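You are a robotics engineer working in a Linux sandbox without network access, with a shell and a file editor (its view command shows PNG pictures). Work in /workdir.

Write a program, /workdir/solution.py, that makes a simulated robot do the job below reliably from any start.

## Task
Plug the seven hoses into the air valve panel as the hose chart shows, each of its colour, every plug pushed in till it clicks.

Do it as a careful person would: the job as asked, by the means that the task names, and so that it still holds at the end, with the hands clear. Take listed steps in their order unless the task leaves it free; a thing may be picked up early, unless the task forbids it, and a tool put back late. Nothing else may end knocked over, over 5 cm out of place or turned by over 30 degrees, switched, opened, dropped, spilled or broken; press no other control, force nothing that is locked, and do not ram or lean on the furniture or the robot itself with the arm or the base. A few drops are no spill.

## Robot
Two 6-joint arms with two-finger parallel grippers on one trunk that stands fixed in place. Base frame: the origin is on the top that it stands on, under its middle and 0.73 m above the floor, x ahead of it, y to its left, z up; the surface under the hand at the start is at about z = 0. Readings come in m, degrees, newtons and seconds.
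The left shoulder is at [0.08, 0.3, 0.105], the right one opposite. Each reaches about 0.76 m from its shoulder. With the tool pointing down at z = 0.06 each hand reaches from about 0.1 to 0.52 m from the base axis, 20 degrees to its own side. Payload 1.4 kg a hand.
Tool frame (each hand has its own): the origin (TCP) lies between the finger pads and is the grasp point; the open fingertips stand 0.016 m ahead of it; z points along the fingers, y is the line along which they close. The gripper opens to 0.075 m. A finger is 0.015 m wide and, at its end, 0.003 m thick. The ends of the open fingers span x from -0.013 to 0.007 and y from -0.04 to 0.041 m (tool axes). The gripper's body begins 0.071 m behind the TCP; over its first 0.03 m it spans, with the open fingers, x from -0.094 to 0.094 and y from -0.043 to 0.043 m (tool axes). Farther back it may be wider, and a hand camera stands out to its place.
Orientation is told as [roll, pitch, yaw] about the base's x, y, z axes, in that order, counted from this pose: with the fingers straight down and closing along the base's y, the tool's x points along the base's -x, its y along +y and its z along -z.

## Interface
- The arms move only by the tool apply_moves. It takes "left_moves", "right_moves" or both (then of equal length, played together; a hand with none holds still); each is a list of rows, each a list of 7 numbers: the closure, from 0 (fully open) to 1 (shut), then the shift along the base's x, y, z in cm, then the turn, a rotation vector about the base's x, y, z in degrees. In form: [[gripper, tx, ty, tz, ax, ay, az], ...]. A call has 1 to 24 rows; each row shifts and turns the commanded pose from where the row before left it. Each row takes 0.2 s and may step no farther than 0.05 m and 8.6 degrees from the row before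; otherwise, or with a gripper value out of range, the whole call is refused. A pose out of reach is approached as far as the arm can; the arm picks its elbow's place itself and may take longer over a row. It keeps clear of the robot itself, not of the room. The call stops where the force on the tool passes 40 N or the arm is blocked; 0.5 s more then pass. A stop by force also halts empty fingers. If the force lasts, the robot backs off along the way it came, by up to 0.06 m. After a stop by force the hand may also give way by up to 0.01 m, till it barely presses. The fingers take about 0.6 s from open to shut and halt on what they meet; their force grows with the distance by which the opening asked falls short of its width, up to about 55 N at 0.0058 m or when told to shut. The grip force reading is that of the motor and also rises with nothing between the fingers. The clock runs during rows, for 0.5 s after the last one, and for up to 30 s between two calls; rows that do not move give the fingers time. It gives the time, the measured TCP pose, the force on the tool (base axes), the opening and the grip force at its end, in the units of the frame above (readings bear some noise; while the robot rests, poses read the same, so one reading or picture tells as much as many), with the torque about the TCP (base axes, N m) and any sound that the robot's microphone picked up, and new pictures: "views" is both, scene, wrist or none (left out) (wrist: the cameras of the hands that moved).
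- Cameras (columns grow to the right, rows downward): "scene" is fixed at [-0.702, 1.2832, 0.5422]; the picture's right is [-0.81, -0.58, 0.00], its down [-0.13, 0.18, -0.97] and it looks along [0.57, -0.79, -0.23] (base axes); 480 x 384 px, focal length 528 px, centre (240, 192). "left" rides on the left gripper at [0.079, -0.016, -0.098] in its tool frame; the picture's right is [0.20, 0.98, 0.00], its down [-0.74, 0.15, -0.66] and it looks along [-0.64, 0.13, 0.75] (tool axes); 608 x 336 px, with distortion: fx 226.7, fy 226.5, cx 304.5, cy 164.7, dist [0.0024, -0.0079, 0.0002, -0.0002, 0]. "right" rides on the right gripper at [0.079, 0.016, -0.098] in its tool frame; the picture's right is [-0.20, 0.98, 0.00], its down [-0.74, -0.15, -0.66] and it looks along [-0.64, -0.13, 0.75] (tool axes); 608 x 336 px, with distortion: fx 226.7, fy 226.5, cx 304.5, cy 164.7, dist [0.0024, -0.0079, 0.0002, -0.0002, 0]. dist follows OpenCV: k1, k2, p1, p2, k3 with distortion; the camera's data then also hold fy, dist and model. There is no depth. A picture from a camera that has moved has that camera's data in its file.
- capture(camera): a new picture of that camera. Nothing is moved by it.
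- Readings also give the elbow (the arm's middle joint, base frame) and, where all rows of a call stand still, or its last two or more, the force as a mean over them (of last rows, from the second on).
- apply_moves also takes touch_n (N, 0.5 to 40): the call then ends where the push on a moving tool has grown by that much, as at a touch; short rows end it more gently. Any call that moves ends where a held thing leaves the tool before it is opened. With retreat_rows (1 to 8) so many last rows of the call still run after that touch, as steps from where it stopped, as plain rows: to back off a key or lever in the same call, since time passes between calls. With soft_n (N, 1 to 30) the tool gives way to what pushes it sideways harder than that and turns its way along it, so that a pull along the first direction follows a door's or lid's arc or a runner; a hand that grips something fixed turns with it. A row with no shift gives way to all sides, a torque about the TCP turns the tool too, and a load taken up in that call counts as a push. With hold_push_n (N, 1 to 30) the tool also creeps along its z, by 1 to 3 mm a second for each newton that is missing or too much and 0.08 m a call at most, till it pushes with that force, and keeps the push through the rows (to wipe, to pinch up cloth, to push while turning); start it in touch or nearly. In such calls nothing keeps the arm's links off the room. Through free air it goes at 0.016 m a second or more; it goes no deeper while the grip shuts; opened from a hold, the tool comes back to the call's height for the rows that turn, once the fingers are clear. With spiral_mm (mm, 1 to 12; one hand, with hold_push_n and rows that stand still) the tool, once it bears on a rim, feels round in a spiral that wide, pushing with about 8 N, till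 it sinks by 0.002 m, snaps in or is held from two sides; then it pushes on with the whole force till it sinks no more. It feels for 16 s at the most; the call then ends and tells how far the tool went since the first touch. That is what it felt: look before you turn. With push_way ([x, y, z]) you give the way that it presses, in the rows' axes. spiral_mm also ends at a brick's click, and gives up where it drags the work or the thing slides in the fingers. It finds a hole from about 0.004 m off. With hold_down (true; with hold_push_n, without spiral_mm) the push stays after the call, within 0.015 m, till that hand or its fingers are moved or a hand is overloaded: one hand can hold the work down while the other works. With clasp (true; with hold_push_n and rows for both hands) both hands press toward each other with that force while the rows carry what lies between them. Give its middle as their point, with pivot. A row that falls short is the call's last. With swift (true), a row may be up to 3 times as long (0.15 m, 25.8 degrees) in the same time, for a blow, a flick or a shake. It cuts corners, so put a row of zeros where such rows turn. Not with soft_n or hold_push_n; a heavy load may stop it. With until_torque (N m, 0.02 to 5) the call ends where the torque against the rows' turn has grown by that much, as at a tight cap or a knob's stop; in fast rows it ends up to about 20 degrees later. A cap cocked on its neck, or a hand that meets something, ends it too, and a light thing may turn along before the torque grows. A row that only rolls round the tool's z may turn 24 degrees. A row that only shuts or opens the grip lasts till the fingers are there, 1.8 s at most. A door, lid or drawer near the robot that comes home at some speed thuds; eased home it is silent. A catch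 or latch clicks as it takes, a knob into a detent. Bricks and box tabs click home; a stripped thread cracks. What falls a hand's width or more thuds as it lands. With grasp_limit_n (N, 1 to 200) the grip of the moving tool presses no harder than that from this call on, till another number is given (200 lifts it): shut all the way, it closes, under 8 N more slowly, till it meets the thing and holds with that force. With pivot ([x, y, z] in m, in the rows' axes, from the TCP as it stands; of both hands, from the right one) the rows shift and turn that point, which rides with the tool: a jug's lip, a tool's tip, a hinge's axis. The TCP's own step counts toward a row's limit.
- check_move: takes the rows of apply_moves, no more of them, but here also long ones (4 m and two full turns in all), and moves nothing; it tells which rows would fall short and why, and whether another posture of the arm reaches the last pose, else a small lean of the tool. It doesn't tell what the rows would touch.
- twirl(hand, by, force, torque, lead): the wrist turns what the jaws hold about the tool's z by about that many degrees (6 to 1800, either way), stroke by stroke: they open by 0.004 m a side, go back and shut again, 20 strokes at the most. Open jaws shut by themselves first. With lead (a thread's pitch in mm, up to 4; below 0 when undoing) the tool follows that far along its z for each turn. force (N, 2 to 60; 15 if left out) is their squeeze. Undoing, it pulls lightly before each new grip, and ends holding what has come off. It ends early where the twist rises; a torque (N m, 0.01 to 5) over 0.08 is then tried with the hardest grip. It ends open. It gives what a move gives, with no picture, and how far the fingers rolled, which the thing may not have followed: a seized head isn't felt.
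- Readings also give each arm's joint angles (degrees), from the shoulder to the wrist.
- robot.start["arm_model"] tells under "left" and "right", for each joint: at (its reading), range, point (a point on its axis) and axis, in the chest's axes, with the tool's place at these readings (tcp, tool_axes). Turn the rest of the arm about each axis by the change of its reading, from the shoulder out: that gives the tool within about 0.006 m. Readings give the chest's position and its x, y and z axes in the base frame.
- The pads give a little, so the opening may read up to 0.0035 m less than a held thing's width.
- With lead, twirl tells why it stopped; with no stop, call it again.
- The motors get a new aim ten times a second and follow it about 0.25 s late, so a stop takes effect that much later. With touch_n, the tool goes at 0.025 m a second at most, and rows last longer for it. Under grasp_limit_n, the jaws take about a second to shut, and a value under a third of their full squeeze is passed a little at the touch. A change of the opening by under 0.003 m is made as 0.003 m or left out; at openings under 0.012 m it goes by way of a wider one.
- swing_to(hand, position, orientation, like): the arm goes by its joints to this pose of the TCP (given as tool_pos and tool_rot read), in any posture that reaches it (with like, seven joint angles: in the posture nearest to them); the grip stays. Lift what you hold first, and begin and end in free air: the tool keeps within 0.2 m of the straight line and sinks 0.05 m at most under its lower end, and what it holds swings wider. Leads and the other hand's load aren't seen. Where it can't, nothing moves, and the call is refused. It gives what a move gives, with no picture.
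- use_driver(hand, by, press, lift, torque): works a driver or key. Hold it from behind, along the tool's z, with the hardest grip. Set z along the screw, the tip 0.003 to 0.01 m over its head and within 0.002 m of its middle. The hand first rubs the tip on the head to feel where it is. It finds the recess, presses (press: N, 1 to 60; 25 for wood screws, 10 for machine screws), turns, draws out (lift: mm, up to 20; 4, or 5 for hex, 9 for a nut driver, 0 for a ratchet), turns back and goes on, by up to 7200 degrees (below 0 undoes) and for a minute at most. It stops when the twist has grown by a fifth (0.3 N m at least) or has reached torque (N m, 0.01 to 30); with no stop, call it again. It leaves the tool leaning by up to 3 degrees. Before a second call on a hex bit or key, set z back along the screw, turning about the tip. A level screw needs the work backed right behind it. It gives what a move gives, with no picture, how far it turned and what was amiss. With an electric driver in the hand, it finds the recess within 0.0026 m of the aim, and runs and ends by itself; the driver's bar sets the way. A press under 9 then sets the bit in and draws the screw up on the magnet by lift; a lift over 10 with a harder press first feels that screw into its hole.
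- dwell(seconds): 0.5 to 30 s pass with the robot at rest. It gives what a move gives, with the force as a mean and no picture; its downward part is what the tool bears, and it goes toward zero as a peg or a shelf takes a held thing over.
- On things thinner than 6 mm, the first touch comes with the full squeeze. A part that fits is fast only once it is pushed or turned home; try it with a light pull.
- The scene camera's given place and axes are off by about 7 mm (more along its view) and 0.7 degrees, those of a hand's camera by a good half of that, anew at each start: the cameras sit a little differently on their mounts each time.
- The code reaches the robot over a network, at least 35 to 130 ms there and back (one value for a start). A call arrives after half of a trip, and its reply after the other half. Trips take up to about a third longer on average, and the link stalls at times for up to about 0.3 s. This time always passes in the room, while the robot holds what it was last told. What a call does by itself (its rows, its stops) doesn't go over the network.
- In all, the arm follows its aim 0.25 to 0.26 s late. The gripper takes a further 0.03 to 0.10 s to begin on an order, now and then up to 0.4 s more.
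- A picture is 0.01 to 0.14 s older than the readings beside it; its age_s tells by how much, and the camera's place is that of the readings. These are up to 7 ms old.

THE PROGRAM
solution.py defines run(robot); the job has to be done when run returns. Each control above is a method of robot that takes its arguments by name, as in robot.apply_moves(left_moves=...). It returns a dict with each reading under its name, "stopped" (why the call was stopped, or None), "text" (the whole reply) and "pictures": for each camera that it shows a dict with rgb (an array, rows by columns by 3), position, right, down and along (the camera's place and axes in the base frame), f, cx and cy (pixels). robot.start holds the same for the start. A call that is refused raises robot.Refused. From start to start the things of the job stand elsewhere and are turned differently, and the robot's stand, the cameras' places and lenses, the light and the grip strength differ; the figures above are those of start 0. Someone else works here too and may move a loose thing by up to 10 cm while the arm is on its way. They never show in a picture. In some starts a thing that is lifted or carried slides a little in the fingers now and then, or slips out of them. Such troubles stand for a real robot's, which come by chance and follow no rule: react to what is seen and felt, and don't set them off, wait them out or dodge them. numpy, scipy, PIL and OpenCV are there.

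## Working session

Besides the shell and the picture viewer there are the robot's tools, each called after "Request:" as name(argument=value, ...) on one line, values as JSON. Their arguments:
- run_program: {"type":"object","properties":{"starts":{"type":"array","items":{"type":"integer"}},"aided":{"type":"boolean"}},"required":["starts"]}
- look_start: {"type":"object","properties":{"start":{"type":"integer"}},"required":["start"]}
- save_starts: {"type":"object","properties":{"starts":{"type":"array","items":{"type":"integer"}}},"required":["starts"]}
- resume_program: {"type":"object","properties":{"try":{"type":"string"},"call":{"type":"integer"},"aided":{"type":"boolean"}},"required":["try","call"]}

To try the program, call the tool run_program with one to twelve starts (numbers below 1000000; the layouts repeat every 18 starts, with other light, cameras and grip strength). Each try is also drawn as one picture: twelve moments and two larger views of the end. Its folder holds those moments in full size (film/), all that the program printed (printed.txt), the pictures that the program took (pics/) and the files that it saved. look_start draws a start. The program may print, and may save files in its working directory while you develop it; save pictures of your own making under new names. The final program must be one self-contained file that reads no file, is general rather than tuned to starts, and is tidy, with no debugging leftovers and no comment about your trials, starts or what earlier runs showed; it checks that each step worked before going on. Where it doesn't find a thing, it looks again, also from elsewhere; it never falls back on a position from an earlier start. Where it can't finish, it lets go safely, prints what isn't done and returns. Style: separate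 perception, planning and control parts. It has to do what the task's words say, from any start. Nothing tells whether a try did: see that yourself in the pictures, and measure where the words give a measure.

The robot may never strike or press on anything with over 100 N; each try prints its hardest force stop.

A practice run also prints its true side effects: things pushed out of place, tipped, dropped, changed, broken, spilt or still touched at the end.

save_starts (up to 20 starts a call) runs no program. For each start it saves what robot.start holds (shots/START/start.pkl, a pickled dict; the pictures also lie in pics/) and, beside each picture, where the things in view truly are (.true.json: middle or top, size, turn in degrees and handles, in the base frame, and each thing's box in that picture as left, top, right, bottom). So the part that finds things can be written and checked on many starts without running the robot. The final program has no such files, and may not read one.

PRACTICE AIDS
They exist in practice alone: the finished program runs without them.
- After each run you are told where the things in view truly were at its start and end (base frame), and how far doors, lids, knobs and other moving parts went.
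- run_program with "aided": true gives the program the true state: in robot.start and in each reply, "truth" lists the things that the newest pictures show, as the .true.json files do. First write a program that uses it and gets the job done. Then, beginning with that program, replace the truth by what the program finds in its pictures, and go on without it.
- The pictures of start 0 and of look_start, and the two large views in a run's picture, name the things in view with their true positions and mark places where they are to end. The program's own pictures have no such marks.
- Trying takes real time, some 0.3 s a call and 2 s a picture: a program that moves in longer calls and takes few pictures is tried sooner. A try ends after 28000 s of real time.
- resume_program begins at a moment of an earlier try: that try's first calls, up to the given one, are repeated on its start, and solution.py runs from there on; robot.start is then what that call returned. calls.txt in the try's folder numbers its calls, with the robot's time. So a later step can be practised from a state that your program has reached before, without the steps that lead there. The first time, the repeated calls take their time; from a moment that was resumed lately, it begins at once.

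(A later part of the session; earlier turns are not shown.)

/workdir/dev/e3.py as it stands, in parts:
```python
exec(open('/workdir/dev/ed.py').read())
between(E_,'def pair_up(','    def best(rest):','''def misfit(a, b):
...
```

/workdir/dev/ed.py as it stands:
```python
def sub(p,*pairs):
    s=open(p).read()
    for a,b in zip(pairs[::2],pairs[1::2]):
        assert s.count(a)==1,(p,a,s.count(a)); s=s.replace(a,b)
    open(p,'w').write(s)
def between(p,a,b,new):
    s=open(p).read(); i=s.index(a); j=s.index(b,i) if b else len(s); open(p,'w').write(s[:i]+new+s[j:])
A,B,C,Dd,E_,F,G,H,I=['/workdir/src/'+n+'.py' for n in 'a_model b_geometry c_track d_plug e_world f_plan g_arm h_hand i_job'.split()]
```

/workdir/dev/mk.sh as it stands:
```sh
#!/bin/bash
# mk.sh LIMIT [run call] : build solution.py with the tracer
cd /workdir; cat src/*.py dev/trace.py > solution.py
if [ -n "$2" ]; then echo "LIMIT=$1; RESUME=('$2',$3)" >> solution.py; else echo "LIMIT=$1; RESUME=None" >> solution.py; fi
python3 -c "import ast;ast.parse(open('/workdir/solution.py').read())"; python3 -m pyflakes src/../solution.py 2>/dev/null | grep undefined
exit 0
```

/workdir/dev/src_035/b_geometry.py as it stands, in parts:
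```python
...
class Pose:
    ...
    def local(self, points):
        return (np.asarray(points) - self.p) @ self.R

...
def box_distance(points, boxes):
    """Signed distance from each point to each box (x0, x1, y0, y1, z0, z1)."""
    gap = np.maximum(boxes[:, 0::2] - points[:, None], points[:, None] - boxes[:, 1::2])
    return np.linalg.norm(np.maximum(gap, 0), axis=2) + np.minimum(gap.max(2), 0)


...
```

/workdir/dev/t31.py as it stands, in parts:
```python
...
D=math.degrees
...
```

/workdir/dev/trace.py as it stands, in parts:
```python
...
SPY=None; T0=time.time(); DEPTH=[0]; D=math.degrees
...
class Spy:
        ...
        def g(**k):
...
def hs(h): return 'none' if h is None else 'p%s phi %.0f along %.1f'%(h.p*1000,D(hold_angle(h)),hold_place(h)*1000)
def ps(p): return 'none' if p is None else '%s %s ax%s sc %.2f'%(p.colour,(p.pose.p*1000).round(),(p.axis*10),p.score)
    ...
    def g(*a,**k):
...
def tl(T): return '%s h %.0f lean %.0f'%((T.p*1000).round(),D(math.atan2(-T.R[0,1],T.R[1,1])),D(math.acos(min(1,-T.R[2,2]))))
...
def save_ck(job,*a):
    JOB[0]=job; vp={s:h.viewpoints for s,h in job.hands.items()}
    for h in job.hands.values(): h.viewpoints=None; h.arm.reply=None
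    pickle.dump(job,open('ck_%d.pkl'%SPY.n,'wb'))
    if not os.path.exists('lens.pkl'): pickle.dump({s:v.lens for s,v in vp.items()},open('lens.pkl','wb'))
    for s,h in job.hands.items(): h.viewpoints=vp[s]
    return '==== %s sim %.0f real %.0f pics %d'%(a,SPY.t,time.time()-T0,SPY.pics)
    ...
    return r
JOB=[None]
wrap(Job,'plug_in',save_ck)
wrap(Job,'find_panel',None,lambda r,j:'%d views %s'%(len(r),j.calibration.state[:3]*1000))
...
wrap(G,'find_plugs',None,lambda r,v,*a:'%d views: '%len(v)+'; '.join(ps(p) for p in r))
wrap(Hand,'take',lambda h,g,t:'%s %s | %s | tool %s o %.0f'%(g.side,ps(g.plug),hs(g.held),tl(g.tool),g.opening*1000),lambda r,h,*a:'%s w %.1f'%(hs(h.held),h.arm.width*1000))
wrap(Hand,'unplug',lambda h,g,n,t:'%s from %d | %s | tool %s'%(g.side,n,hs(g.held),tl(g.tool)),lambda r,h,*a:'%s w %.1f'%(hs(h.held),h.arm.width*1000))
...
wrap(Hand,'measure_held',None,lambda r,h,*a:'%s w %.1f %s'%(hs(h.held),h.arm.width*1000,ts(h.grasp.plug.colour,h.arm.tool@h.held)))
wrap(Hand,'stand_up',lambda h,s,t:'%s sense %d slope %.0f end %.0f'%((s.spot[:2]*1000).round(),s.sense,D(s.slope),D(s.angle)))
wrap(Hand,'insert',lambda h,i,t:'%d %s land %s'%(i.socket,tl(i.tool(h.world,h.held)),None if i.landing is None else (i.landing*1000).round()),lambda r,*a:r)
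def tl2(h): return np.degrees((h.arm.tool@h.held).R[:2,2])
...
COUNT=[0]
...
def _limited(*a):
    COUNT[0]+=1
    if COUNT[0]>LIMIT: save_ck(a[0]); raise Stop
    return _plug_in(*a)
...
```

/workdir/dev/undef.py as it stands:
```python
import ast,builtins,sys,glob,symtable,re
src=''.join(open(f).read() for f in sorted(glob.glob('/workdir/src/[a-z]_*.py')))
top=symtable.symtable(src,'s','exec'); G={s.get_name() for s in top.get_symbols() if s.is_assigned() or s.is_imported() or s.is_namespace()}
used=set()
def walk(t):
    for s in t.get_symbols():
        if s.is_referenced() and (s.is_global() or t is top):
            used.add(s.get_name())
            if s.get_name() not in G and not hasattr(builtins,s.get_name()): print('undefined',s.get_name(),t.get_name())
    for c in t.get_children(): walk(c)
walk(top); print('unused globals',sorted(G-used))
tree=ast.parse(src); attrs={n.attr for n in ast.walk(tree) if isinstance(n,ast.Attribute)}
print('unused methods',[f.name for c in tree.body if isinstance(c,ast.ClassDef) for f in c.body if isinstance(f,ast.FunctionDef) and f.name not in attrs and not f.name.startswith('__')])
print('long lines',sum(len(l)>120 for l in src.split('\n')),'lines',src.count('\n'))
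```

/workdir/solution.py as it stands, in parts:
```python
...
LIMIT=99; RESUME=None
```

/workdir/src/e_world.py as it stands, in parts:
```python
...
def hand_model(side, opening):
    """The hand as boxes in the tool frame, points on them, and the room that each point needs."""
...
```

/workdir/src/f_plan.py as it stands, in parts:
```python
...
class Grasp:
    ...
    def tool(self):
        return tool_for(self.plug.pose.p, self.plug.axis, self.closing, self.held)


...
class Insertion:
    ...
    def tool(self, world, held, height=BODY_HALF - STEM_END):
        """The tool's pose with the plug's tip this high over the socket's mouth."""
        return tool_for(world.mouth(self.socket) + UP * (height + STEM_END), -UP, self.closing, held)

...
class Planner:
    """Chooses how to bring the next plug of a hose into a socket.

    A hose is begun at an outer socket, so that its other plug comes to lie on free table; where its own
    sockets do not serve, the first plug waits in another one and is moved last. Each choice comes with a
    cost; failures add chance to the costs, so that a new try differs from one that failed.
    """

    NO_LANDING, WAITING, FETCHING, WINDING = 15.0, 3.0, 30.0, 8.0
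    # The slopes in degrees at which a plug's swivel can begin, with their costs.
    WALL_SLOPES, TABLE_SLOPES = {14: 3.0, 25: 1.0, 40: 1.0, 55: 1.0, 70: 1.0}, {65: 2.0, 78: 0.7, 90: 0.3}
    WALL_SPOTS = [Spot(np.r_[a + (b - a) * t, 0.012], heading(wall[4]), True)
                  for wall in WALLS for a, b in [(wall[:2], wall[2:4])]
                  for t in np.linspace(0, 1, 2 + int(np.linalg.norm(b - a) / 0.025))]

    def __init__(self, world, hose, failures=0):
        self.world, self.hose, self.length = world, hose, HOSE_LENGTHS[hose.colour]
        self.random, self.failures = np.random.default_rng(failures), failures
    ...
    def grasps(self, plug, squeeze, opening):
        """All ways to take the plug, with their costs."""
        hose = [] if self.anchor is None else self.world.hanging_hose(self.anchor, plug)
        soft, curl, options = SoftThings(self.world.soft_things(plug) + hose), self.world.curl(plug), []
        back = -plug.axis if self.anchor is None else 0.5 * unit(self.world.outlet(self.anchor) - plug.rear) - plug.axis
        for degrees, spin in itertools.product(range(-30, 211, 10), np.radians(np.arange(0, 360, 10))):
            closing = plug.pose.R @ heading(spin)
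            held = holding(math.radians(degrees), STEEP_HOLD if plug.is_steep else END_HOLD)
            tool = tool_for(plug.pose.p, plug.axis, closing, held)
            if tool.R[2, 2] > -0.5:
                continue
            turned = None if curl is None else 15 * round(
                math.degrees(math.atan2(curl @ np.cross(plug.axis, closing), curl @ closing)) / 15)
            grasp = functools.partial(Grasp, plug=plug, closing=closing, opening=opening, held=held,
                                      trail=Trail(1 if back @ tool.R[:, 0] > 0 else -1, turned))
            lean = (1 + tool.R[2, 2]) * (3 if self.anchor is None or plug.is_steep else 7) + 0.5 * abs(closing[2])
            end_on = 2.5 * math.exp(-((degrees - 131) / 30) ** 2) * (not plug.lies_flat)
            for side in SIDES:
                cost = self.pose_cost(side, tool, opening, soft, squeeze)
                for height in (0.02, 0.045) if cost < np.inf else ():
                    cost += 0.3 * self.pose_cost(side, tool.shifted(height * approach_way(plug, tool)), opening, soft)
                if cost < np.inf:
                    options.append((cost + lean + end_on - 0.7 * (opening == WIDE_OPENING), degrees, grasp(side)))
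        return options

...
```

```bash
cd /workdir; cat > /tmp/e.py <<'E'
exec(open('/workdir/dev/ed.py').read())
T='/workdir/dev/trace.py'
sub(T,"""'%s sense %d slope %.0f end %.0f'%((s.spot[:2]*1000).round(),s.sense,D(s.slope),D(s.angle)))""",
"""'%s %s sense %d slope %.0f end %.0f'%('wall' if s.spot.at_wall else 'table',(s.spot.place[:2]*1000).round(),s.sense,D(s.slope),D(s.angle)))""",
"""'%d %s land %s'%(i.socket,tl(i.tool(h.world,h.held)),None if i.landing is None else (i.landing*1000).round())""",
"""'%d %s land %s curl %s'%(i.socket,tl(i.tool(h.world,h.held)),None if i.landing is None else (i.landing*1000).round(),i.curl)""",
"""tool %s o %.0f'%(g.side,ps(g.plug),hs(g.held),tl(g.tool),g.opening*1000)""",
"""tool %s o %.0f ol %d cost %.1f gap %.0f side %.0f'%(g.side,ps(g.plug),hs(g.held),tl(g.tool),g.opening*1000,g.trail.outlet,COST[0],-1 if g.plug.hose is None else 1000*box_distance(g.tool.local(g.plug.hose[:-2]),hand_model(g.side,g.opening)[0]).min(),D(math.asin(abs(g.closing[2]))))""",
"JOB=[None]\n","""JOB=[None]; COST=[0]
_gr=Planner.grasp
def _gr2(*a):
    r=_gr(*a); COST[0]=r[0]; return r
Planner.grasp=_gr2
""",
"if COUNT[0]>LIMIT: save_ck(a[0]); raise Stop","if SPY.t>LIMIT: save_ck(a[0]); raise Stop")
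sub(F,"            end_on = 2.5 * math.exp(-((degrees - 131) / 30) ** 2) * (not plug.lies_flat)\n",
"            end_on = self.END_ON * math.exp(-((degrees - 126) / 30) ** 2) * (not plug.lies_flat)\n",
"    NO_LANDING, WAITING, FETCHING, WINDING = 15.0, 3.0, 30.0, 8.0\n","    NO_LANDING, WAITING, FETCHING, WINDING, END_ON = 15.0, 3.0, 30.0, 8.0, 6.0\n")
E
python3 /tmp/e.py; (python3 dev/t31.py blue 4 0 > /tmp/a.txt &  python3 dev/t31.py blue 4 2 > /tmp/b.txt; wait); cat /tmp/a.txt /tmp/b.txt | awk '{ if (substr($0,37,2)+0<50) print }' | sort -k1.37,1.39 | cut -c1-200
```

```text
blue_19_421    a 2 span  52 z 26 tilt  4 apex 160 |  4.7 r phi  40 lean 53 o44 ol-1 touch 0.0 gap 13 | table 78>90 sl 130 121 | ins 9 1.5 sl 148  2s
blue_29_1256   a 2 span  68 z 26 tilt  4 apex 149 |  4.7 r phi  40 lean 52 o44 ol-1 touch 0.0 gap 12 | table 78>90 sl 130 121 | ins 9 2.5 sl 109  3s
blue_33_1128   a 6 span  72 z 26 tilt  3 apex 155 |  3.7 l phi  40 lean 49 o30 ol-1 touch 0.0 gap 10 | table 78>80 sl 100 93 | ins 3 0.1 sl 105  2s
blue_33_836    a 1 span  74 z 34 tilt  9 apex 163 |  3.6 l phi  40 lean 52 o44 ol-1 touch 0.0 gap 10 | table 78>80 sl 130 122 | ins 4 0.6 sl 76  2s
blue_36_716    a 1 span  46 z 35 tilt  7 apex 166 |  3.5 l phi  40 lean 51 o44 ol-1 touch 0.0 gap 10 | table 78>80 sl 130 122 | ins 4 0.6 sl 75  2s
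blue_27_782    a 2 span  68 z 34 tilt 17 apex 165 |  4.8 l phi  30 lean 52 o44 ol-1 touch 0.0 gap 11 | table 78>90 sl 130 121 | ins 9 1.8 sl 151  3s
blue_52_875    a 6 span  72 z 95 tilt 115 apex 148 |  6.2 l phi 170 lean 40 o44 ol+1 touch 0.8 gap  6 | wall 25>80 sl 61 61 | ins 3 1.6 sl 105  1s
blue_29_1716   a 4 span  51 z 25 tilt 26 apex 152 |  4.5 l phi  90 lean 26 o44 ol-1 touch 0.7 gap  5  | ins 1 0.7 sl 108  2s
blue_19_617    a 6 span  45 z 24 tilt 32 apex 147 |  6.5 r phi 160 lean 48 o44 ol+1 touch 0.0 gap 23 | wall 25>80 sl 55 61 | ins 3 1.3 sl 109 WIND 2s
blue_23_487    a 2 span  53 z 24 tilt 33 apex 138 |  5.1 l phi  30 lean 34 o44 ol-1 touch 0.0 gap 15 | table 78>90 sl 130 121 | ins 9 1.9 sl 143 WIND 3s
blue_23_862    a 4 span  68 z 26 tilt 34 apex 151 |  4.5 l phi 160 lean 42 o44 ol+1 touch 0.0 gap 12 | wall 25>80 sl 55 61 | ins 1 2.1 sl 40  1s
blue_31_770    a 4 span  77 z 23 tilt 33 apex 145 |  7.3 l phi 150 lean 34 o44 ol+1 touch 0.0 gap 11 | wall 40>80 sl 63 61 | ins 1 1.9 sl 46  2s
blue_38_1176   a 3 span  64 z 22 tilt 41 apex 136 |  4.8 l phi 160 lean 33 o44 ol+1 touch 0.0 gap 20 | wall 25>70 sl 87 90 | ins 6 0.6 sl 102  2s
blue_38_982    a 1 span  59 z 21 tilt 45 apex 121 |  4.5 l phi 160 lean 35 o44 ol+1 touch 0.0 gap 32 | wall 25>80 sl 66 69 | ins 4 0.2 sl 111  2s
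blue_21_910    a 2 span  51 z 18 tilt 53 apex  97 |  4.6 r phi  20 lean 24 o44 ol-1 touch 0.3 gap  8 | table 65>90 sl 136 121 | ins 9 1.4 sl 148  3s
blue_22_1831   a 2 span  80 z 12 tilt 69 apex 104 |  6.2 r phi 160 lean  1 o30 ol+1 touch 0.0 gap 21 | wall 25>90 sl 86 107 | ins 9 1.3 sl 96  1s
blue_46_882    a 4 span  55 z 17 tilt 60 apex 126 |  3.7 r phi  10 lean 22 o30 ol-1 touch 0.0 gap 13 | wall 25>80 sl 90 97 | ins 1 0.0 sl 105  2s
blue_52_696    a 2 span  85 z 16 tilt 63 apex 135 |  6.9 l phi 170 lean 20 o30 ol+1 touch 0.7 gap  6 | wall 25>80 sl 94 100 | ins 9 1.8 sl 132  2s
blue_21_1284   a 2 span  76 z 16 tilt 70 apex 126 |  8.4 r phi 170 lean 49 o30 ol+1 touch 0.0 gap 24 | wall 14>90 sl 81 107 | ins 9 1.3 sl 96  1s
blue_21_1604   a 4 span  51 z 11 tilt 72 apex 131 |  5.8 l phi 170 lean 21 o30 ol+1 touch 0.0 gap 24 | wall 25>80 sl 57 63 | ins 1 1.3 sl 110 WIND 1s
blue_22_1332   a 1 span 114 z 11 tilt 71 apex 108 |  7.2 r phi 170 lean 13 o30 ol+1 touch 0.1 gap  9 | wall 25>60 sl 81 83 WIND | ins 4 2.0 sl 101  1s
blue_21_2272   a 2 span 143 z  7 tilt 88 apex  94 |  6.5 r phi 180 lean  2 o30 ol+1 touch 0.0 gap 13 | wall 25>90 sl 94 107 WIND | ins 9 1.9 sl 96  1s
blue_22_1593   a 1 span  68 z  7 tilt 89 apex 104 | 11.1 r phi 180 lean 10 o30 ol+1 touch 1.7 gap  6 | wall 25>60 sl 84 83 WIND | ins 4 2.0 sl 101  1s
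blue_22_2301   a 4 span 141 z  8 tilt 80 apex  91 |  3.5 l phi  10 lean  0 o30 ol-1 touch 0.0 gap 13 | wall 25>90 sl 102 106 | ins 1 0.5 sl 111  1s
blue_29_1503   a 2 span  79 z  8 tilt 80 apex 121 |  4.0 r phi 160 lean 10 o30 ol+1 touch 0.0 gap 11 | wall 25>90 sl 86 107 | ins 9 1.5 sl 96  2s
blue_29_2058   a 2 span  72 z  8 tilt 82 apex 107 |  8.2 r phi 170 lean  2 o30 ol+1 touch 0.0 gap 12 | wall 25>80 sl 62 67 | ins 9 2.6 sl 134  1s
blue_31_1058   a 4 span  57 z  7 tilt 88 apex 114 |  5.6 l phi 170 lean 21 o21 ol+1 touch 0.0 gap 21 | wall 25>80 sl 57 63 | ins 1 1.6 sl 49  1s
blue_31_1263   a 3 span  81 z 10 tilt 89 apex 109 |  3.4 r phi 160 lean 21 o30 ol+1 touch 0.0 gap 29 | table 65>70 sl 108 89 | ins 6 2.2 sl 41  1s
blue_21_2628   a 2 span  85 z  7 tilt 90 apex 101 | 12.0 r phi  20 lean 22 o30 ol-1 touch 2.6 gap  5 | table 65>80 sl 138 124 | ins 9 1.8 sl 146  1s
blue_22_749    a 2 span  47 z  7 tilt 93 apex 107 |  6.9 r phi 170 lean 42 o21 ol+1 touch 0.0 gap 11 | wall 14>90 sl 81 107 | ins 9 1.3 sl 96  1s
blue_23_1110   a 2 span  63 z 12 tilt 94 apex  89 |  7.0 r phi  30 lean 35 o30 ol-1 touch 0.0 gap 16 | table 78>70 sl 132 124 | ins 9 2.2 sl 108  2s
blue_23_683    a 2 span  49 z  7 tilt 91 apex 104 |  5.8 l phi 160 lean 23 o30 ol+1 touch 0.1 gap  9 | wall 25>90 sl 86 107 | ins 9 2.3 sl 129  1s
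blue_23_982    a 2 span  47 z  7 tilt 93 apex 115 |  9.0 l phi 160 lean 37 o21 ol+1 touch 0.0 gap 19 | table 65>70 sl 143 123 | ins 9 2.0 sl 98  2s
blue_29_1872   a 2 span  63 z  7 tilt 90 apex 103 | 17.6 l phi  30 lean 31 o30 ol-1 touch 1.8 gap  6 | table 78>70 sl 100 91 | ins 9 2.2 sl 91  1s
blue_29_2432   a 2 span  51 z  8 tilt 95 apex 101 | 10.5 r phi 150 lean 35 o30 ol+1 touch 2.5 gap -2 | table 78>80 sl 100 91 | ins 9 1.8 sl 101  2s
```

```bash
cd /workdir; cp -r src dev/src_036; dev/mk.sh 520; echo 'CHART=CHART[4:]' >> solution.py; python3 dev/undef.py
```

```text
unused globals ['run']
unused methods []
long lines 8 lines 2723
```

Request:
run_program(starts=[54,55,56,57,58,59,60,63,64,67,69,70], aided=true)

```text
start 54: the program ran to its end; ended at 742 s after 525 calls; force stops 0; side effects: none; picture: runs/036_start54/film.png
truly, at the start (base frame, m): blue air hose middle [0.094, 0.084, 0.003]; blue air hose middle [0.329, -0.396, 0.003]; blue hose plug middle [0.317, -0.315, 0.006], turned 156.0 degrees; blue hose plug middle [0.362, -0.321, 0.006], turned 143.0 degrees; yellow air hose middle [0.369, 0.246, 0.003]; yellow hose plug middle [0.355, 0.14, 0.006], turned 131.0 degrees; yellow air hose middle [0.431, -0.45, 0.003]; yellow hose plug middle [0.429, -0.344, 0.006], turned 141.0 degrees; yellow hose plug middle [0.473, -0.352, 0.006], turned 143.0 degrees; red air hose middle [0.417, 0.275, 0.017]; red hose plug middle [0.391, 0.189, 0.008], turned -17.0 degrees; red hose plug middle [0.447, 0.19, 0.007], turned 15.0 degrees; red air hose middle [0.489, 0.297, 0.003]; red hose plug middle [0.496, 0.206, 0.006], turned 174.0 degrees; red hose plug middle [0.539, 0.22, 0.006], turned 177.0 degrees; hose chart middle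 [0.636, -0.136, 0.133], turned -85.0 degrees
truly, at the end (base frame, m): blue air hose middle [0.323, 0.02, 0.068]; blue hose plug middle [0.33, 0.055, 0.049], turned 7.0 degrees; blue hose plug middle [0.283, -0.038, 0.049], turned -66.0 degrees; blue air hose middle [0.318, -0.106, 0.089]; blue hose plug middle [0.283, -0.08, 0.049], turned -73.0 degrees; blue air hose middle [0.351, -0.216, 0.068]; blue hose plug middle [0.33, -0.215, 0.049], turned 166.0 degrees; blue hose plug middle [0.339, -0.279, 0.012], turned 127.0 degrees; yellow air hose middle [0.369, 0.246, 0.003]; yellow hose plug middle [0.312, 0.156, 0.006], turned 0.0 degrees; yellow hose plug middle [0.355, 0.14, 0.006], turned 131.0 degrees; yellow air hose middle [0.431, -0.45, 0.003]; yellow hose plug middle [0.429, -0.344, 0.006], turned 141.0 degrees; yellow hose plug middle [0.473, -0.352, 0.006], turned 143.0 degrees; red air hose middle [0.417, 0.275, 0.017]; red hose plug middle [0.391, 0.189, 0.008], turned -17.0 degrees
Hose 1-4: the plug did not go into socket 4; trying again.
Hose 3-6: the plug does not sit well in the fingers; trying again.

start 55: the program ran to its end; ended at 540 s after 322 calls; force stops 1, the hardest at 40 N; side effects: none; picture: runs/036_start55/film.png
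truly, at the start (base frame, m): blue air hose middle [0.2, 0.331, 0.003]; blue hose plug middle [0.194, 0.249, 0.006], turned 169.0 degrees; blue hose plug middle [0.238, 0.259, 0.006], turned 172.0 degrees; blue air hose middle [0.375, -0.291, 0.003]; blue hose plug middle [0.356, -0.21, 0.006], turned 147.0 degrees; yellow air hose middle [0.317, 0.383, 0.003]; yellow hose plug middle [0.322, 0.277, 0.006], turned 163.0 degrees; yellow hose plug middle [0.365, 0.288, 0.006], turned 171.0 degrees; yellow air hose middle [0.421, -0.355, 0.003]; yellow hose plug middle [0.44, -0.25, 0.006], turned 141.0 degrees; yellow hose plug middle [0.482, -0.268, 0.006], turned 116.0 degrees; red air hose middle [0.44, 0.347, 0.003]; red hose plug middle [0.413, 0.26, 0.006], turned 152.0 degrees; red hose plug middle [0.458, 0.258, 0.006], turned 156.0 degrees; red air hose middle [0.544, 0.353, 0.003]; red hose plug middle [0.547, 0.261, 0.006], turned 171.0 degrees
truly, at the end (base frame, m): blue air hose middle [0.306, 0.008, 0.074]; blue hose plug middle [0.345, 0.02, 0.049], turned 135.0 degrees; blue hose plug middle [0.283, 0.02, 0.049], turned -71.0 degrees; blue air hose middle [0.242, 0.018, 0.093]; blue hose plug middle [0.235, 0.056, 0.018], turned -39.0 degrees; blue hose plug middle [0.283, 0.062, 0.049], turned -99.0 degrees; yellow air hose middle [0.317, 0.383, 0.003]; yellow hose plug middle [0.322, 0.277, 0.006], turned 163.0 degrees; yellow hose plug middle [0.365, 0.288, 0.006], turned 171.0 degrees; yellow air hose middle [0.421, -0.355, 0.003]; yellow hose plug middle [0.44, -0.25, 0.006], turned 141.0 degrees; yellow hose plug middle [0.482, -0.268, 0.006], turned 116.0 degrees; red air hose middle [0.44, 0.347, 0.003]; red hose plug middle [0.413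, 0.26, 0.006], turned 152.0 degrees; red hose plug middle [0.458, 0.258, 0.006], turned 156.0 degrees; red air hose middle [0.544, 0.353, 0.003]
Hose 2-9: the blue plug keeps moving away; trying again.
Hose 2-9: the plug does not sit well in the fingers; trying again.
Hose 2-9: the blue plug keeps moving away; trying again.
Hose 1-4: the fingers did not close on the plug's body; trying again.

start 56: the program ran to its end; ended at 522 s after 301 calls; force stops 1, the hardest at 40 N; side effects: none; picture: runs/036_start56/film.png
truly, at the start (base frame, m): blue air hose middle [0.168, 0.238, 0.003]; blue hose plug middle [0.15, 0.158, 0.006], turned 160.0 degrees; blue hose plug middle [0.195, 0.161, 0.006], turned 164.0 degrees; blue air hose middle [0.213, -0.31, 0.003]; blue hose plug middle [0.209, -0.228, 0.006], turned 150.0 degrees; blue hose plug middle [0.253, -0.239, 0.006], turned 138.0 degrees; blue air hose middle [0.33, -0.332, 0.003]; blue hose plug middle [0.309, -0.253, 0.006], turned 162.0 degrees; blue hose plug middle [0.354, -0.254, 0.006], turned 150.0 degrees; yellow air hose middle [0.277, 0.346, 0.003]; yellow hose plug middle [0.281, 0.24, 0.006], turned 162.0 degrees; yellow hose plug middle [0.324, 0.251, 0.006], turned 170.0 degrees; yellow air hose middle [0.393, -0.353, 0.003]; yellow hose plug middle [0.399, -0.247, 0.006], turned 136.0 degrees; yellow hose plug middle [0.442, -0.259, 0.006], turned 138.0 degrees; red air hose middle [0.456, 0.354, 0.003]
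truly, at the end (base frame, m): blue air hose middle [0.304, 0.035, 0.1]; blue hose plug middle [0.345, 0.02, 0.049], turned -26.0 degrees; blue air hose middle [0.289, 0.096, 0.113]; blue hose plug middle [0.33, 0.155, 0.049], turned -114.0 degrees; blue air hose middle [0.33, -0.332, 0.003]; blue hose plug middle [0.309, -0.253, 0.006], turned 162.0 degrees; blue hose plug middle [0.354, -0.254, 0.006], turned 150.0 degrees; yellow air hose middle [0.277, 0.346, 0.003]; yellow hose plug middle [0.281, 0.24, 0.006], turned 162.0 degrees; yellow hose plug middle [0.324, 0.251, 0.006], turned 170.0 degrees; yellow air hose middle [0.393, -0.353, 0.003]; yellow hose plug middle [0.399, -0.247, 0.006], turned 136.0 degrees; yellow hose plug middle [0.442, -0.259, 0.006], turned 138.0 degrees; red air hose middle [0.456, 0.354, 0.003]; red hose plug middle [0.422, 0.269, 0.006], turned 147.0 degrees; red air hose middle [0.566, 0.288, 0.003]
Hose 1-4: the left arm was held up; trying again.
Hose 1-4: the plug does not sit well in the fingers; trying again.

start 57: the program ran to its end; ended at 556 s after 310 calls; force stops 0; side effects: none; picture: runs/036_start57/film.png
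truly, at the start (base frame, m): blue air hose middle [0.223, 0.256, 0.003]; blue air hose middle [0.191, -0.188, 0.003]; blue hose plug middle [0.173, -0.108, 0.006], turned 160.0 degrees; blue hose plug middle [0.218, -0.111, 0.006], turned 148.0 degrees; blue air hose middle [0.339, -0.278, 0.006]; blue hose plug middle [0.364, -0.203, 0.006], turned -2.0 degrees; yellow air hose middle [0.343, 0.348, 0.003]; yellow hose plug middle [0.318, 0.245, 0.006], turned 147.0 degrees; yellow hose plug middle [0.363, 0.243, 0.006], turned 154.0 degrees; yellow air hose middle [0.397, -0.366, 0.003]; yellow hose plug middle [0.357, -0.267, 0.006], turned 92.0 degrees; yellow hose plug middle [0.402, -0.26, 0.006], turned 163.0 degrees; red air hose middle [0.421, 0.367, 0.003]; red hose plug middle [0.417, 0.276, 0.006], turned 167.0 degrees; red hose plug middle [0.461, 0.285, 0.006], turned 170.0 degrees; red air hose middle [0.514, 0.355, 0.003]
truly, at the end (base frame, m): blue air hose middle [0.32, 0.057, 0.103]; blue hose plug middle [0.345, 0.02, 0.049], turned 30.0 degrees; blue hose plug middle [0.283, 0.02, 0.049], turned -75.0 degrees; blue air hose middle [0.253, 0.019, 0.078]; blue hose plug middle [0.217, 0.076, 0.013], turned -3.0 degrees; blue hose plug middle [0.283, 0.062, 0.049], turned -85.0 degrees; blue air hose middle [0.339, -0.278, 0.006]; yellow air hose middle [0.343, 0.348, 0.003]; yellow hose plug middle [0.318, 0.245, 0.006], turned 147.0 degrees; yellow hose plug middle [0.363, 0.243, 0.006], turned 154.0 degrees; yellow air hose middle [0.397, -0.366, 0.003]; red air hose middle [0.421, 0.367, 0.003]; red hose plug middle [0.417, 0.276, 0.006], turned 167.0 degrees; red hose plug middle [0.461, 0.285, 0.006], turned 170.0 degrees; red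 air hose middle [0.514, 0.355, 0.003]; red hose plug middle [0.51, 0.264, 0.006], turned 167.0 degrees
Hose 2-9: the plug does not sit well in the fingers; trying again.
Hose 2-9: the plug does not sit well in the fingers; trying again.
Hose 1-4: the left arm was held up; trying again.

start 58: the program ran to its end; ended at 553 s after 335 calls; force stops 0; side effects: none; picture: runs/036_start58/film.png
truly, at the start (base frame, m): blue air hose middle [0.346, -0.305, 0.003]; blue hose plug middle [0.353, -0.223, 0.006], turned 162.0 degrees; yellow air hose middle [0.301, 0.352, 0.003]; yellow air hose middle [0.497, -0.342, 0.003]; yellow hose plug middle [0.44, -0.252, 0.006], turned 172.0 degrees; yellow hose plug middle [0.482, -0.236, 0.006], turned 174.0 degrees; red air hose middle [0.383, 0.333, 0.003]; red hose plug middle [0.409, 0.245, 0.006], turned -174.0 degrees; red hose plug middle [0.448, 0.268, 0.006], turned -171.0 degrees; red air hose middle [0.593, 0.344, 0.003]; red hose plug middle [0.564, 0.257, 0.006], turned 151.0 degrees; red hose plug middle [0.609, 0.254, 0.006], turned 154.0 degrees; hose chart middle [0.637, -0.024, 0.133], turned -90.0 degrees
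truly, at the end (base frame, m): blue air hose middle [0.303, 0.072, 0.055]; blue hose plug middle [0.24, 0.063, 0.012], turned 160.0 degrees; blue air hose middle [0.191, -0.3, 0.003]; blue hose plug middle [0.213, -0.221, 0.006], turned 133.0 degrees; blue hose plug middle [0.251, -0.244, 0.006], turned 120.0 degrees; blue air hose middle [0.346, -0.305, 0.003]; blue hose plug middle [0.309, -0.232, 0.006], turned 174.0 degrees; blue hose plug middle [0.353, -0.223, 0.006], turned 162.0 degrees; yellow air hose middle [0.301, 0.352, 0.003]; yellow hose plug middle [0.278, 0.248, 0.006], turned 148.0 degrees; yellow hose plug middle [0.323, 0.248, 0.006], turned 156.0 degrees; yellow hose plug middle [0.44, -0.252, 0.006], turned 172.0 degrees; red air hose middle [0.383, 0.333, 0.003]; red hose plug middle [0.409, 0.245, 0.006], turned -174.0 degrees; red air hose middle [0.593, 0.344, 0.003]; hose chart middle [0.637, -0.024, 0.133], turned -90.0 degrees
Hose 2-9: the blue plug keeps moving away; trying again.
Hose 2-9: the plug did not go into socket 9; trying again.
Hose 2-9: the blue plug keeps moving away; trying again.
Hose 2-9: the blue plug keeps moving away; trying again.
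Hose 2-9: the blue plug keeps moving away; trying again.
Hose 2-9: the other plug of the hose in socket 2 was not found; trying again.

start 59: the program ran to its end; ended at 544 s after 334 calls; force stops 0; side effects: none; picture: runs/036_start59/film.png
truly, at the start (base frame, m): blue air hose middle [0.213, 0.402, 0.003]; blue hose plug middle [0.156, 0.343, 0.006], turned 129.0 degrees; blue hose plug middle [0.195, 0.322, 0.006], turned 132.0 degrees; blue air hose middle [0.319, -0.227, 0.003]; blue hose plug middle [0.359, -0.156, 0.006], turned 138.0 degrees; yellow air hose middle [0.328, 0.486, 0.016]; yellow hose plug middle [0.31, 0.384, 0.006], turned 173.0 degrees; yellow hose plug middle [0.335, 0.382, 0.007], turned -173.0 degrees; yellow air hose middle [0.479, -0.224, 0.003]; yellow hose plug middle [0.452, -0.121, 0.006], turned 154.0 degrees; yellow hose plug middle [0.497, -0.119, 0.006], turned 156.0 degrees; red air hose middle [0.398, 0.458, 0.003]; red hose plug middle [0.41, 0.367, 0.006], turned -176.0 degrees; red hose plug middle [0.452, 0.384, 0.006], turned 179.0 degrees; red air hose middle [0.549, 0.452, 0.003]; red hose plug middle [0.509, 0.37, 0.006], turned 143.0 degrees
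truly, at the end (base frame, m): blue air hose middle [0.28, 0.131, 0.069]; blue hose plug middle [0.245, 0.164, 0.014], turned -168.0 degrees; blue hose plug middle [0.283, 0.162, 0.049], turned -102.0 degrees; blue air hose middle [0.303, 0.105, 0.073]; blue hose plug middle [0.345, 0.12, 0.049], turned -74.0 degrees; blue hose plug middle [0.283, 0.12, 0.049], turned -93.0 degrees; yellow air hose middle [0.328, 0.486, 0.016]; yellow hose plug middle [0.31, 0.384, 0.006], turned 173.0 degrees; yellow hose plug middle [0.335, 0.382, 0.007], turned -173.0 degrees; yellow air hose middle [0.479, -0.224, 0.003]; red air hose middle [0.398, 0.458, 0.003]; red air hose middle [0.549, 0.452, 0.003]; red hose plug middle [0.509, 0.37, 0.006], turned 143.0 degrees; red hose plug middle [0.553, 0.36, 0.006], turned 146.0 degrees; hose chart middle [0.648, 0.074, 0.133], turned -86.0 degrees
Hose 1-4: the plug did not go into socket 4; trying again.
Hose 1-4: the blue plug keeps moving away; trying again.

start 60: the program ran to its end; ended at 548 s after 356 calls; force stops 1, the hardest at 40 N; side effects: ap blue hose1 is still touched; picture: runs/036_start60/film.png
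truly, at the start (base frame, m): blue air hose middle [0.173, 0.296, 0.003]; blue hose plug middle [0.197, 0.217, 0.006], turned -170.0 degrees; blue hose plug middle [0.235, 0.242, 0.006], turned -167.0 degrees; blue air hose middle [0.238, -0.292, 0.003]; blue hose plug middle [0.197, -0.222, 0.006], turned 178.0 degrees; blue hose plug middle [0.24, -0.21, 0.006], turned 166.0 degrees; blue air hose middle [0.375, -0.334, 0.003]; blue hose plug middle [0.326, -0.268, 0.006], turned -176.0 degrees; blue hose plug middle [0.368, -0.252, 0.006], turned 172.0 degrees; yellow air hose middle [0.335, 0.346, 0.003]; yellow hose plug middle [0.337, 0.239, 0.006], turned 145.0 degrees; yellow air hose middle [0.49, -0.35, 0.003]; yellow hose plug middle [0.467, -0.246, 0.006], turned 152.0 degrees; yellow hose plug middle [0.512, -0.246, 0.006], turned 154.0 degrees; red air hose middle [0.484, 0.367, 0.003]; red hose plug middle [0.417, 0.303, 0.006], turned 123.0 degrees
truly, at the end (base frame, m): blue air hose middle [0.321, 0.053, 0.097]; blue hose plug middle [0.345, 0.02, 0.049], turned -72.0 degrees; blue hose plug middle [0.283, 0.02, 0.049], turned -74.0 degrees; blue air hose middle [0.243, 0.044, 0.109]; blue hose plug middle [0.239, 0.059, 0.023], turned -74.0 degrees; blue hose plug middle [0.283, 0.062, 0.049], turned -103.0 degrees; blue air hose middle [0.375, -0.334, 0.003]; blue hose plug middle [0.326, -0.268, 0.006], turned -176.0 degrees; blue hose plug middle [0.368, -0.252, 0.006], turned 172.0 degrees; yellow air hose middle [0.335, 0.346, 0.003]; yellow hose plug middle [0.337, 0.239, 0.006], turned 145.0 degrees; yellow air hose middle [0.49, -0.35, 0.003]; yellow hose plug middle [0.467, -0.246, 0.006], turned 152.0 degrees; yellow hose plug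 middle [0.512, -0.246, 0.006], turned 154.0 degrees; red hose plug middle [0.455, 0.28, 0.006], turned 126.0 degrees; red air hose middle [0.611, 0.351, 0.003]
Hose 2-9: the plug did not turn between the fingers; trying again.
Hose 2-9: the plug does not sit well in the fingers; trying again.

start 63: the program ran to its end; ended at 577 s after 333 calls; force stops 0; side effects: none; picture: runs/036_start63/film.png
truly, at the start (base frame, m): blue air hose middle [0.218, 0.225, 0.003]; blue hose plug middle [0.192, 0.147, 0.006], turned 127.0 degrees; blue air hose middle [0.142, -0.275, 0.003]; blue hose plug middle [0.156, -0.194, 0.006], turned 137.0 degrees; blue hose plug middle [0.197, -0.214, 0.006], turned 125.0 degrees; blue air hose middle [0.342, -0.36, 0.003]; blue hose plug middle [0.319, -0.282, 0.006], turned 163.0 degrees; blue hose plug middle [0.364, -0.282, 0.006], turned 151.0 degrees; yellow air hose middle [0.352, 0.317, 0.003]; yellow hose plug middle [0.327, 0.214, 0.006], turned 147.0 degrees; yellow hose plug middle [0.372, 0.213, 0.006], turned 155.0 degrees; yellow air hose middle [0.417, -0.377, 0.003]; yellow hose plug middle [0.401, -0.272, 0.006], turned 149.0 degrees; yellow hose plug middle [0.446, -0.274, 0.006], turned 151.0 degrees; red air hose middle [0.447, 0.281, 0.003]; red hose plug middle [0.412, 0.197, 0.006], turned 146.0 degrees
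truly, at the end (base frame, m): blue air hose middle [0.322, -0.012, 0.116]; blue hose plug middle [0.345, -0.03, 0.049], turned -140.0 degrees; blue hose plug middle [0.283, -0.03, 0.049], turned -76.0 degrees; blue air hose middle [0.253, -0.117, 0.093]; blue hose plug middle [0.225, -0.076, 0.018], turned -31.0 degrees; blue hose plug middle [0.283, -0.072, 0.049], turned -92.0 degrees; blue air hose middle [0.282, 0.069, 0.082]; blue hose plug middle [0.33, 0.105, 0.049], turned -177.0 degrees; blue hose plug middle [0.283, 0.012, 0.049], turned -67.0 degrees; yellow air hose middle [0.352, 0.317, 0.003]; yellow hose plug middle [0.327, 0.214, 0.006], turned 147.0 degrees; yellow hose plug middle [0.372, 0.213, 0.006], turned 155.0 degrees; red air hose middle [0.447, 0.281, 0.003]; red hose plug middle [0.412, 0.197, 0.006], turned 146.0 degrees; red hose plug middle [0.456, 0.19, 0.006], turned 150.0 degrees; red air hose middle [0.604, 0.282, 0.003]
Hose 1-4: the plug does not sit well in the fingers; trying again.
Hose 1-4: the plug does not sit well in the fingers; trying again.

start 64: the program ran to its end; ended at 530 s after 331 calls; force stops 1, the hardest at 49 N; side effects: none; picture: runs/036_start64/film.png
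truly, at the start (base frame, m): blue air hose middle [0.241, -0.576, 0.003]; blue hose plug middle [0.18, -0.521, 0.006], turned 160.0 degrees; blue hose plug middle [0.218, -0.497, 0.006], turned 163.0 degrees; blue air hose middle [0.271, -0.606, 0.005]; blue hose plug middle [0.266, -0.524, 0.007], turned 172.0 degrees; blue hose plug middle [0.309, -0.534, 0.007], turned 167.0 degrees; yellow air hose middle [0.32, 0.073, 0.003]; yellow hose plug middle [0.3, -0.032, 0.006], turned 150.0 degrees; yellow hose plug middle [0.345, -0.031, 0.006], turned 158.0 degrees; yellow air hose middle [0.375, -0.612, 0.003]; yellow hose plug middle [0.344, -0.51, 0.006], turned 157.0 degrees; yellow hose plug middle [0.389, -0.506, 0.006], turned 159.0 degrees; red air hose middle [0.441, 0.079, 0.003]; red hose plug middle [0.396, -0.001, 0.006], turned 140.0 degrees; red hose plug middle [0.439, -0.013, 0.006], turned 143.0 degrees; red air hose middle [0.633, 0.013, 0.003]
truly, at the end (base frame, m): blue air hose middle [0.277, -0.297, 0.09]; blue hose plug middle [0.247, -0.31, 0.021], turned -77.0 degrees; blue hose plug middle [0.283, -0.28, 0.049], turned -112.0 degrees; blue air hose middle [0.241, -0.576, 0.003]; blue hose plug middle [0.18, -0.521, 0.006], turned 160.0 degrees; blue hose plug middle [0.218, -0.497, 0.006], turned 163.0 degrees; blue air hose middle [0.271, -0.606, 0.005]; blue hose plug middle [0.266, -0.524, 0.007], turned 172.0 degrees; blue hose plug middle [0.309, -0.534, 0.007], turned 167.0 degrees; yellow air hose middle [0.32, 0.073, 0.003]; yellow hose plug middle [0.3, -0.032, 0.006], turned 150.0 degrees; yellow hose plug middle [0.345, -0.031, 0.006], turned 158.0 degrees; yellow air hose middle [0.375, -0.612, 0.003]; yellow hose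 plug middle [0.344, -0.51, 0.006], turned 157.0 degrees; yellow hose plug middle [0.389, -0.506, 0.006], turned 159.0 degrees; red air hose middle [0.441, 0.079, 0.003]
Hose 2-9: the plug did not go into socket 9; trying again.
Hose 2-9: the right arm was held up; trying again.
Hose 2-9: the right arm was held up; trying again.
Hose 1-4: the right arm was held up; trying again.
The plug in socket 9 has come out.

start 67: the program ran to its end; ended at 530 s after 315 calls; force stops 1, the hardest at 40 N; side effects: none; picture: runs/036_start67/film.png
truly, at the start (base frame, m): blue air hose middle [0.128, 0.474, 0.003]; blue hose plug middle [0.135, 0.392, 0.006], turned 179.0 degrees; blue hose plug middle [0.177, 0.409, 0.006], turned -178.0 degrees; blue air hose middle [0.332, -0.082, 0.003]; yellow air hose middle [0.277, 0.561, 0.003]; yellow hose plug middle [0.319, 0.463, 0.006], turned -176.0 degrees; yellow hose plug middle [0.355, 0.489, 0.006], turned -168.0 degrees; yellow air hose middle [0.512, -0.113, 0.003]; yellow hose plug middle [0.428, -0.047, 0.006], turned -169.0 degrees; yellow hose plug middle [0.463, -0.018, 0.006], turned -167.0 degrees; red air hose middle [0.409, 0.58, 0.003]; red hose plug middle [0.401, 0.489, 0.006], turned 164.0 degrees; red hose plug middle [0.445, 0.496, 0.006], turned 167.0 degrees; red air hose middle [0.499, 0.579, 0.003]; red hose plug middle [0.521, 0.49, 0.006], turned -177.0 degrees; red hose plug middle [0.561, 0.511, 0.006], turned -174.0 degrees
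truly, at the end (base frame, m): blue air hose middle [0.128, 0.474, 0.003]; blue hose plug middle [0.135, 0.392, 0.006], turned 179.0 degrees; blue hose plug middle [0.177, 0.409, 0.006], turned -178.0 degrees; blue air hose middle [0.29, 0.222, 0.083]; blue hose plug middle [0.345, 0.22, 0.049], turned -62.0 degrees; blue hose plug middle [0.283, 0.22, 0.049], turned -56.0 degrees; blue air hose middle [0.332, -0.082, 0.003]; blue hose plug middle [0.319, -0.001, 0.006], turned 157.0 degrees; blue hose plug middle [0.363, -0.006, 0.006], turned 144.0 degrees; yellow air hose middle [0.277, 0.561, 0.003]; yellow hose plug middle [0.319, 0.463, 0.006], turned -176.0 degrees; yellow hose plug middle [0.355, 0.489, 0.006], turned -168.0 degrees; yellow air hose middle [0.512, -0.113, 0.003]; yellow hose plug middle [0.428, -0.047, 0.006], turned -169.0 degrees; yellow hose plug middle [0.463, -0.018, 0.006], turned -167.0 degrees; red air hose middle [0.409, 0.58, 0.003]
Hose 2-9: the left arm was held up; trying again.
Hose 2-9: the plug did not turn between the fingers; trying again.
Hose 2-9: the fingers did not close on the plug's body; trying again.
Hose 2-9: the left arm was held up; trying again.

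start 69: the program ran to its end; ended at 589 s after 366 calls; force stops 0; side effects: none; picture: runs/036_start69/film.png
truly, at the start (base frame, m): blue air hose middle [0.253, 0.335, 0.003]; blue hose plug middle [0.196, 0.277, 0.006], turned 129.0 degrees; blue hose plug middle [0.235, 0.255, 0.006], turned 132.0 degrees; blue air hose middle [0.216, -0.262, 0.003]; blue hose plug middle [0.181, -0.188, 0.006], turned 173.0 degrees; blue air hose middle [0.329, -0.23, 0.003]; blue hose plug middle [0.36, -0.155, 0.006], turned 145.0 degrees; yellow air hose middle [0.338, 0.424, 0.003]; yellow hose plug middle [0.323, 0.318, 0.006], turned 152.0 degrees; yellow hose plug middle [0.368, 0.321, 0.006], turned 160.0 degrees; yellow air hose middle [0.397, -0.27, 0.003]; yellow hose plug middle [0.44, -0.172, 0.006], turned 116.0 degrees; yellow hose plug middle [0.477, -0.198, 0.006], turned 118.0 degrees; red air hose middle [0.442, 0.381, 0.003]; red hose plug middle [0.422, 0.292, 0.006], turned 157.0 degrees; red hose plug middle [0.467, 0.293, 0.006], turned 160.0 degrees
truly, at the end (base frame, m): blue air hose middle [0.292, 0.043, 0.077]; blue hose plug middle [0.283, 0.07, 0.049], turned 94.0 degrees; blue hose plug middle [0.345, 0.07, 0.049], turned 107.0 degrees; blue air hose middle [0.216, -0.262, 0.003]; blue hose plug middle [0.181, -0.188, 0.006], turned 173.0 degrees; blue hose plug middle [0.226, -0.18, 0.006], turned 161.0 degrees; blue air hose middle [0.329, -0.23, 0.003]; blue hose plug middle [0.315, -0.15, 0.006], turned 157.0 degrees; blue hose plug middle [0.36, -0.155, 0.006], turned 145.0 degrees; yellow air hose middle [0.338, 0.424, 0.003]; yellow hose plug middle [0.323, 0.318, 0.006], turned 159.0 degrees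; yellow hose plug middle [0.368, 0.321, 0.006], turned 160.0 degrees; yellow air hose middle [0.397, -0.27, 0.003]; yellow hose plug middle [0.44, -0.172, 0.006], turned 116.0 degrees; yellow hose plug middle [0.477, -0.198, 0.006], turned 118.0 degrees; red air hose middle [0.442, 0.381, 0.003]
Hose 2-9: a pose is out of reach; trying again.
Hose 2-9: the plug could not be brought upright; trying again.
Hose 2-9: a pose is out of reach; trying again.

start 70: the program ran to its end; ended at 533 s after 327 calls; force stops 0; side effects: none; picture: runs/036_start70/film.png
truly, at the start (base frame, m): blue air hose middle [0.06, 0.544, 0.003]; blue hose plug middle [0.078, 0.464, 0.006], turned -174.0 degrees; blue hose plug middle [0.117, 0.486, 0.006], turned -171.0 degrees; blue air hose middle [0.228, -0.032, 0.004]; blue hose plug middle [0.161, 0.015, 0.007], turned 39.0 degrees; blue hose plug middle [0.196, 0.043, 0.007], turned 39.0 degrees; blue air hose middle [0.242, -0.03, 0.006]; yellow air hose middle [0.294, 0.656, 0.003]; yellow hose plug middle [0.278, 0.55, 0.006], turned 152.0 degrees; yellow hose plug middle [0.323, 0.553, 0.006], turned 160.0 degrees; yellow air hose middle [0.371, -0.1, 0.003]; red air hose middle [0.402, 0.631, 0.003]; red hose plug middle [0.364, 0.547, 0.006], turned 144.0 degrees; red hose plug middle [0.408, 0.539, 0.006], turned 148.0 degrees; red air hose middle [0.51, 0.604, 0.003]; red hose plug middle [0.472, 0.521, 0.006], turned 145.0 degrees
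truly, at the end (base frame, m): blue air hose middle [0.262, 0.363, 0.123]; blue hose plug middle [0.28, 0.405, 0.049], turned 54.0 degrees; blue hose plug middle [0.233, 0.312, 0.049], turned -117.0 degrees; blue air hose middle [0.26, 0.279, 0.063]; blue hose plug middle [0.295, 0.27, 0.049], turned -142.0 degrees; blue hose plug middle [0.233, 0.27, 0.049], turned -91.0 degrees; blue air hose middle [0.268, 0.188, 0.073]; blue hose plug middle [0.233, 0.228, 0.049], turned 116.0 degrees; blue hose plug middle [0.28, 0.135, 0.049], turned 8.0 degrees; yellow air hose middle [0.294, 0.656, 0.003]; yellow hose plug middle [0.278, 0.55, 0.006], turned 152.0 degrees; yellow hose plug middle [0.323, 0.553, 0.006], turned 160.0 degrees; yellow air hose middle [0.371, -0.1, 0.003]; yellow hose plug middle [0.34, 0.002, 0.006], turned 157.0 degrees; yellow hose plug middle [0.385, 0.006, 0.006], turned 159.0 degrees; red air hose middle [0.402, 0.631, 0.003]
All seven hoses are plugged in.
```

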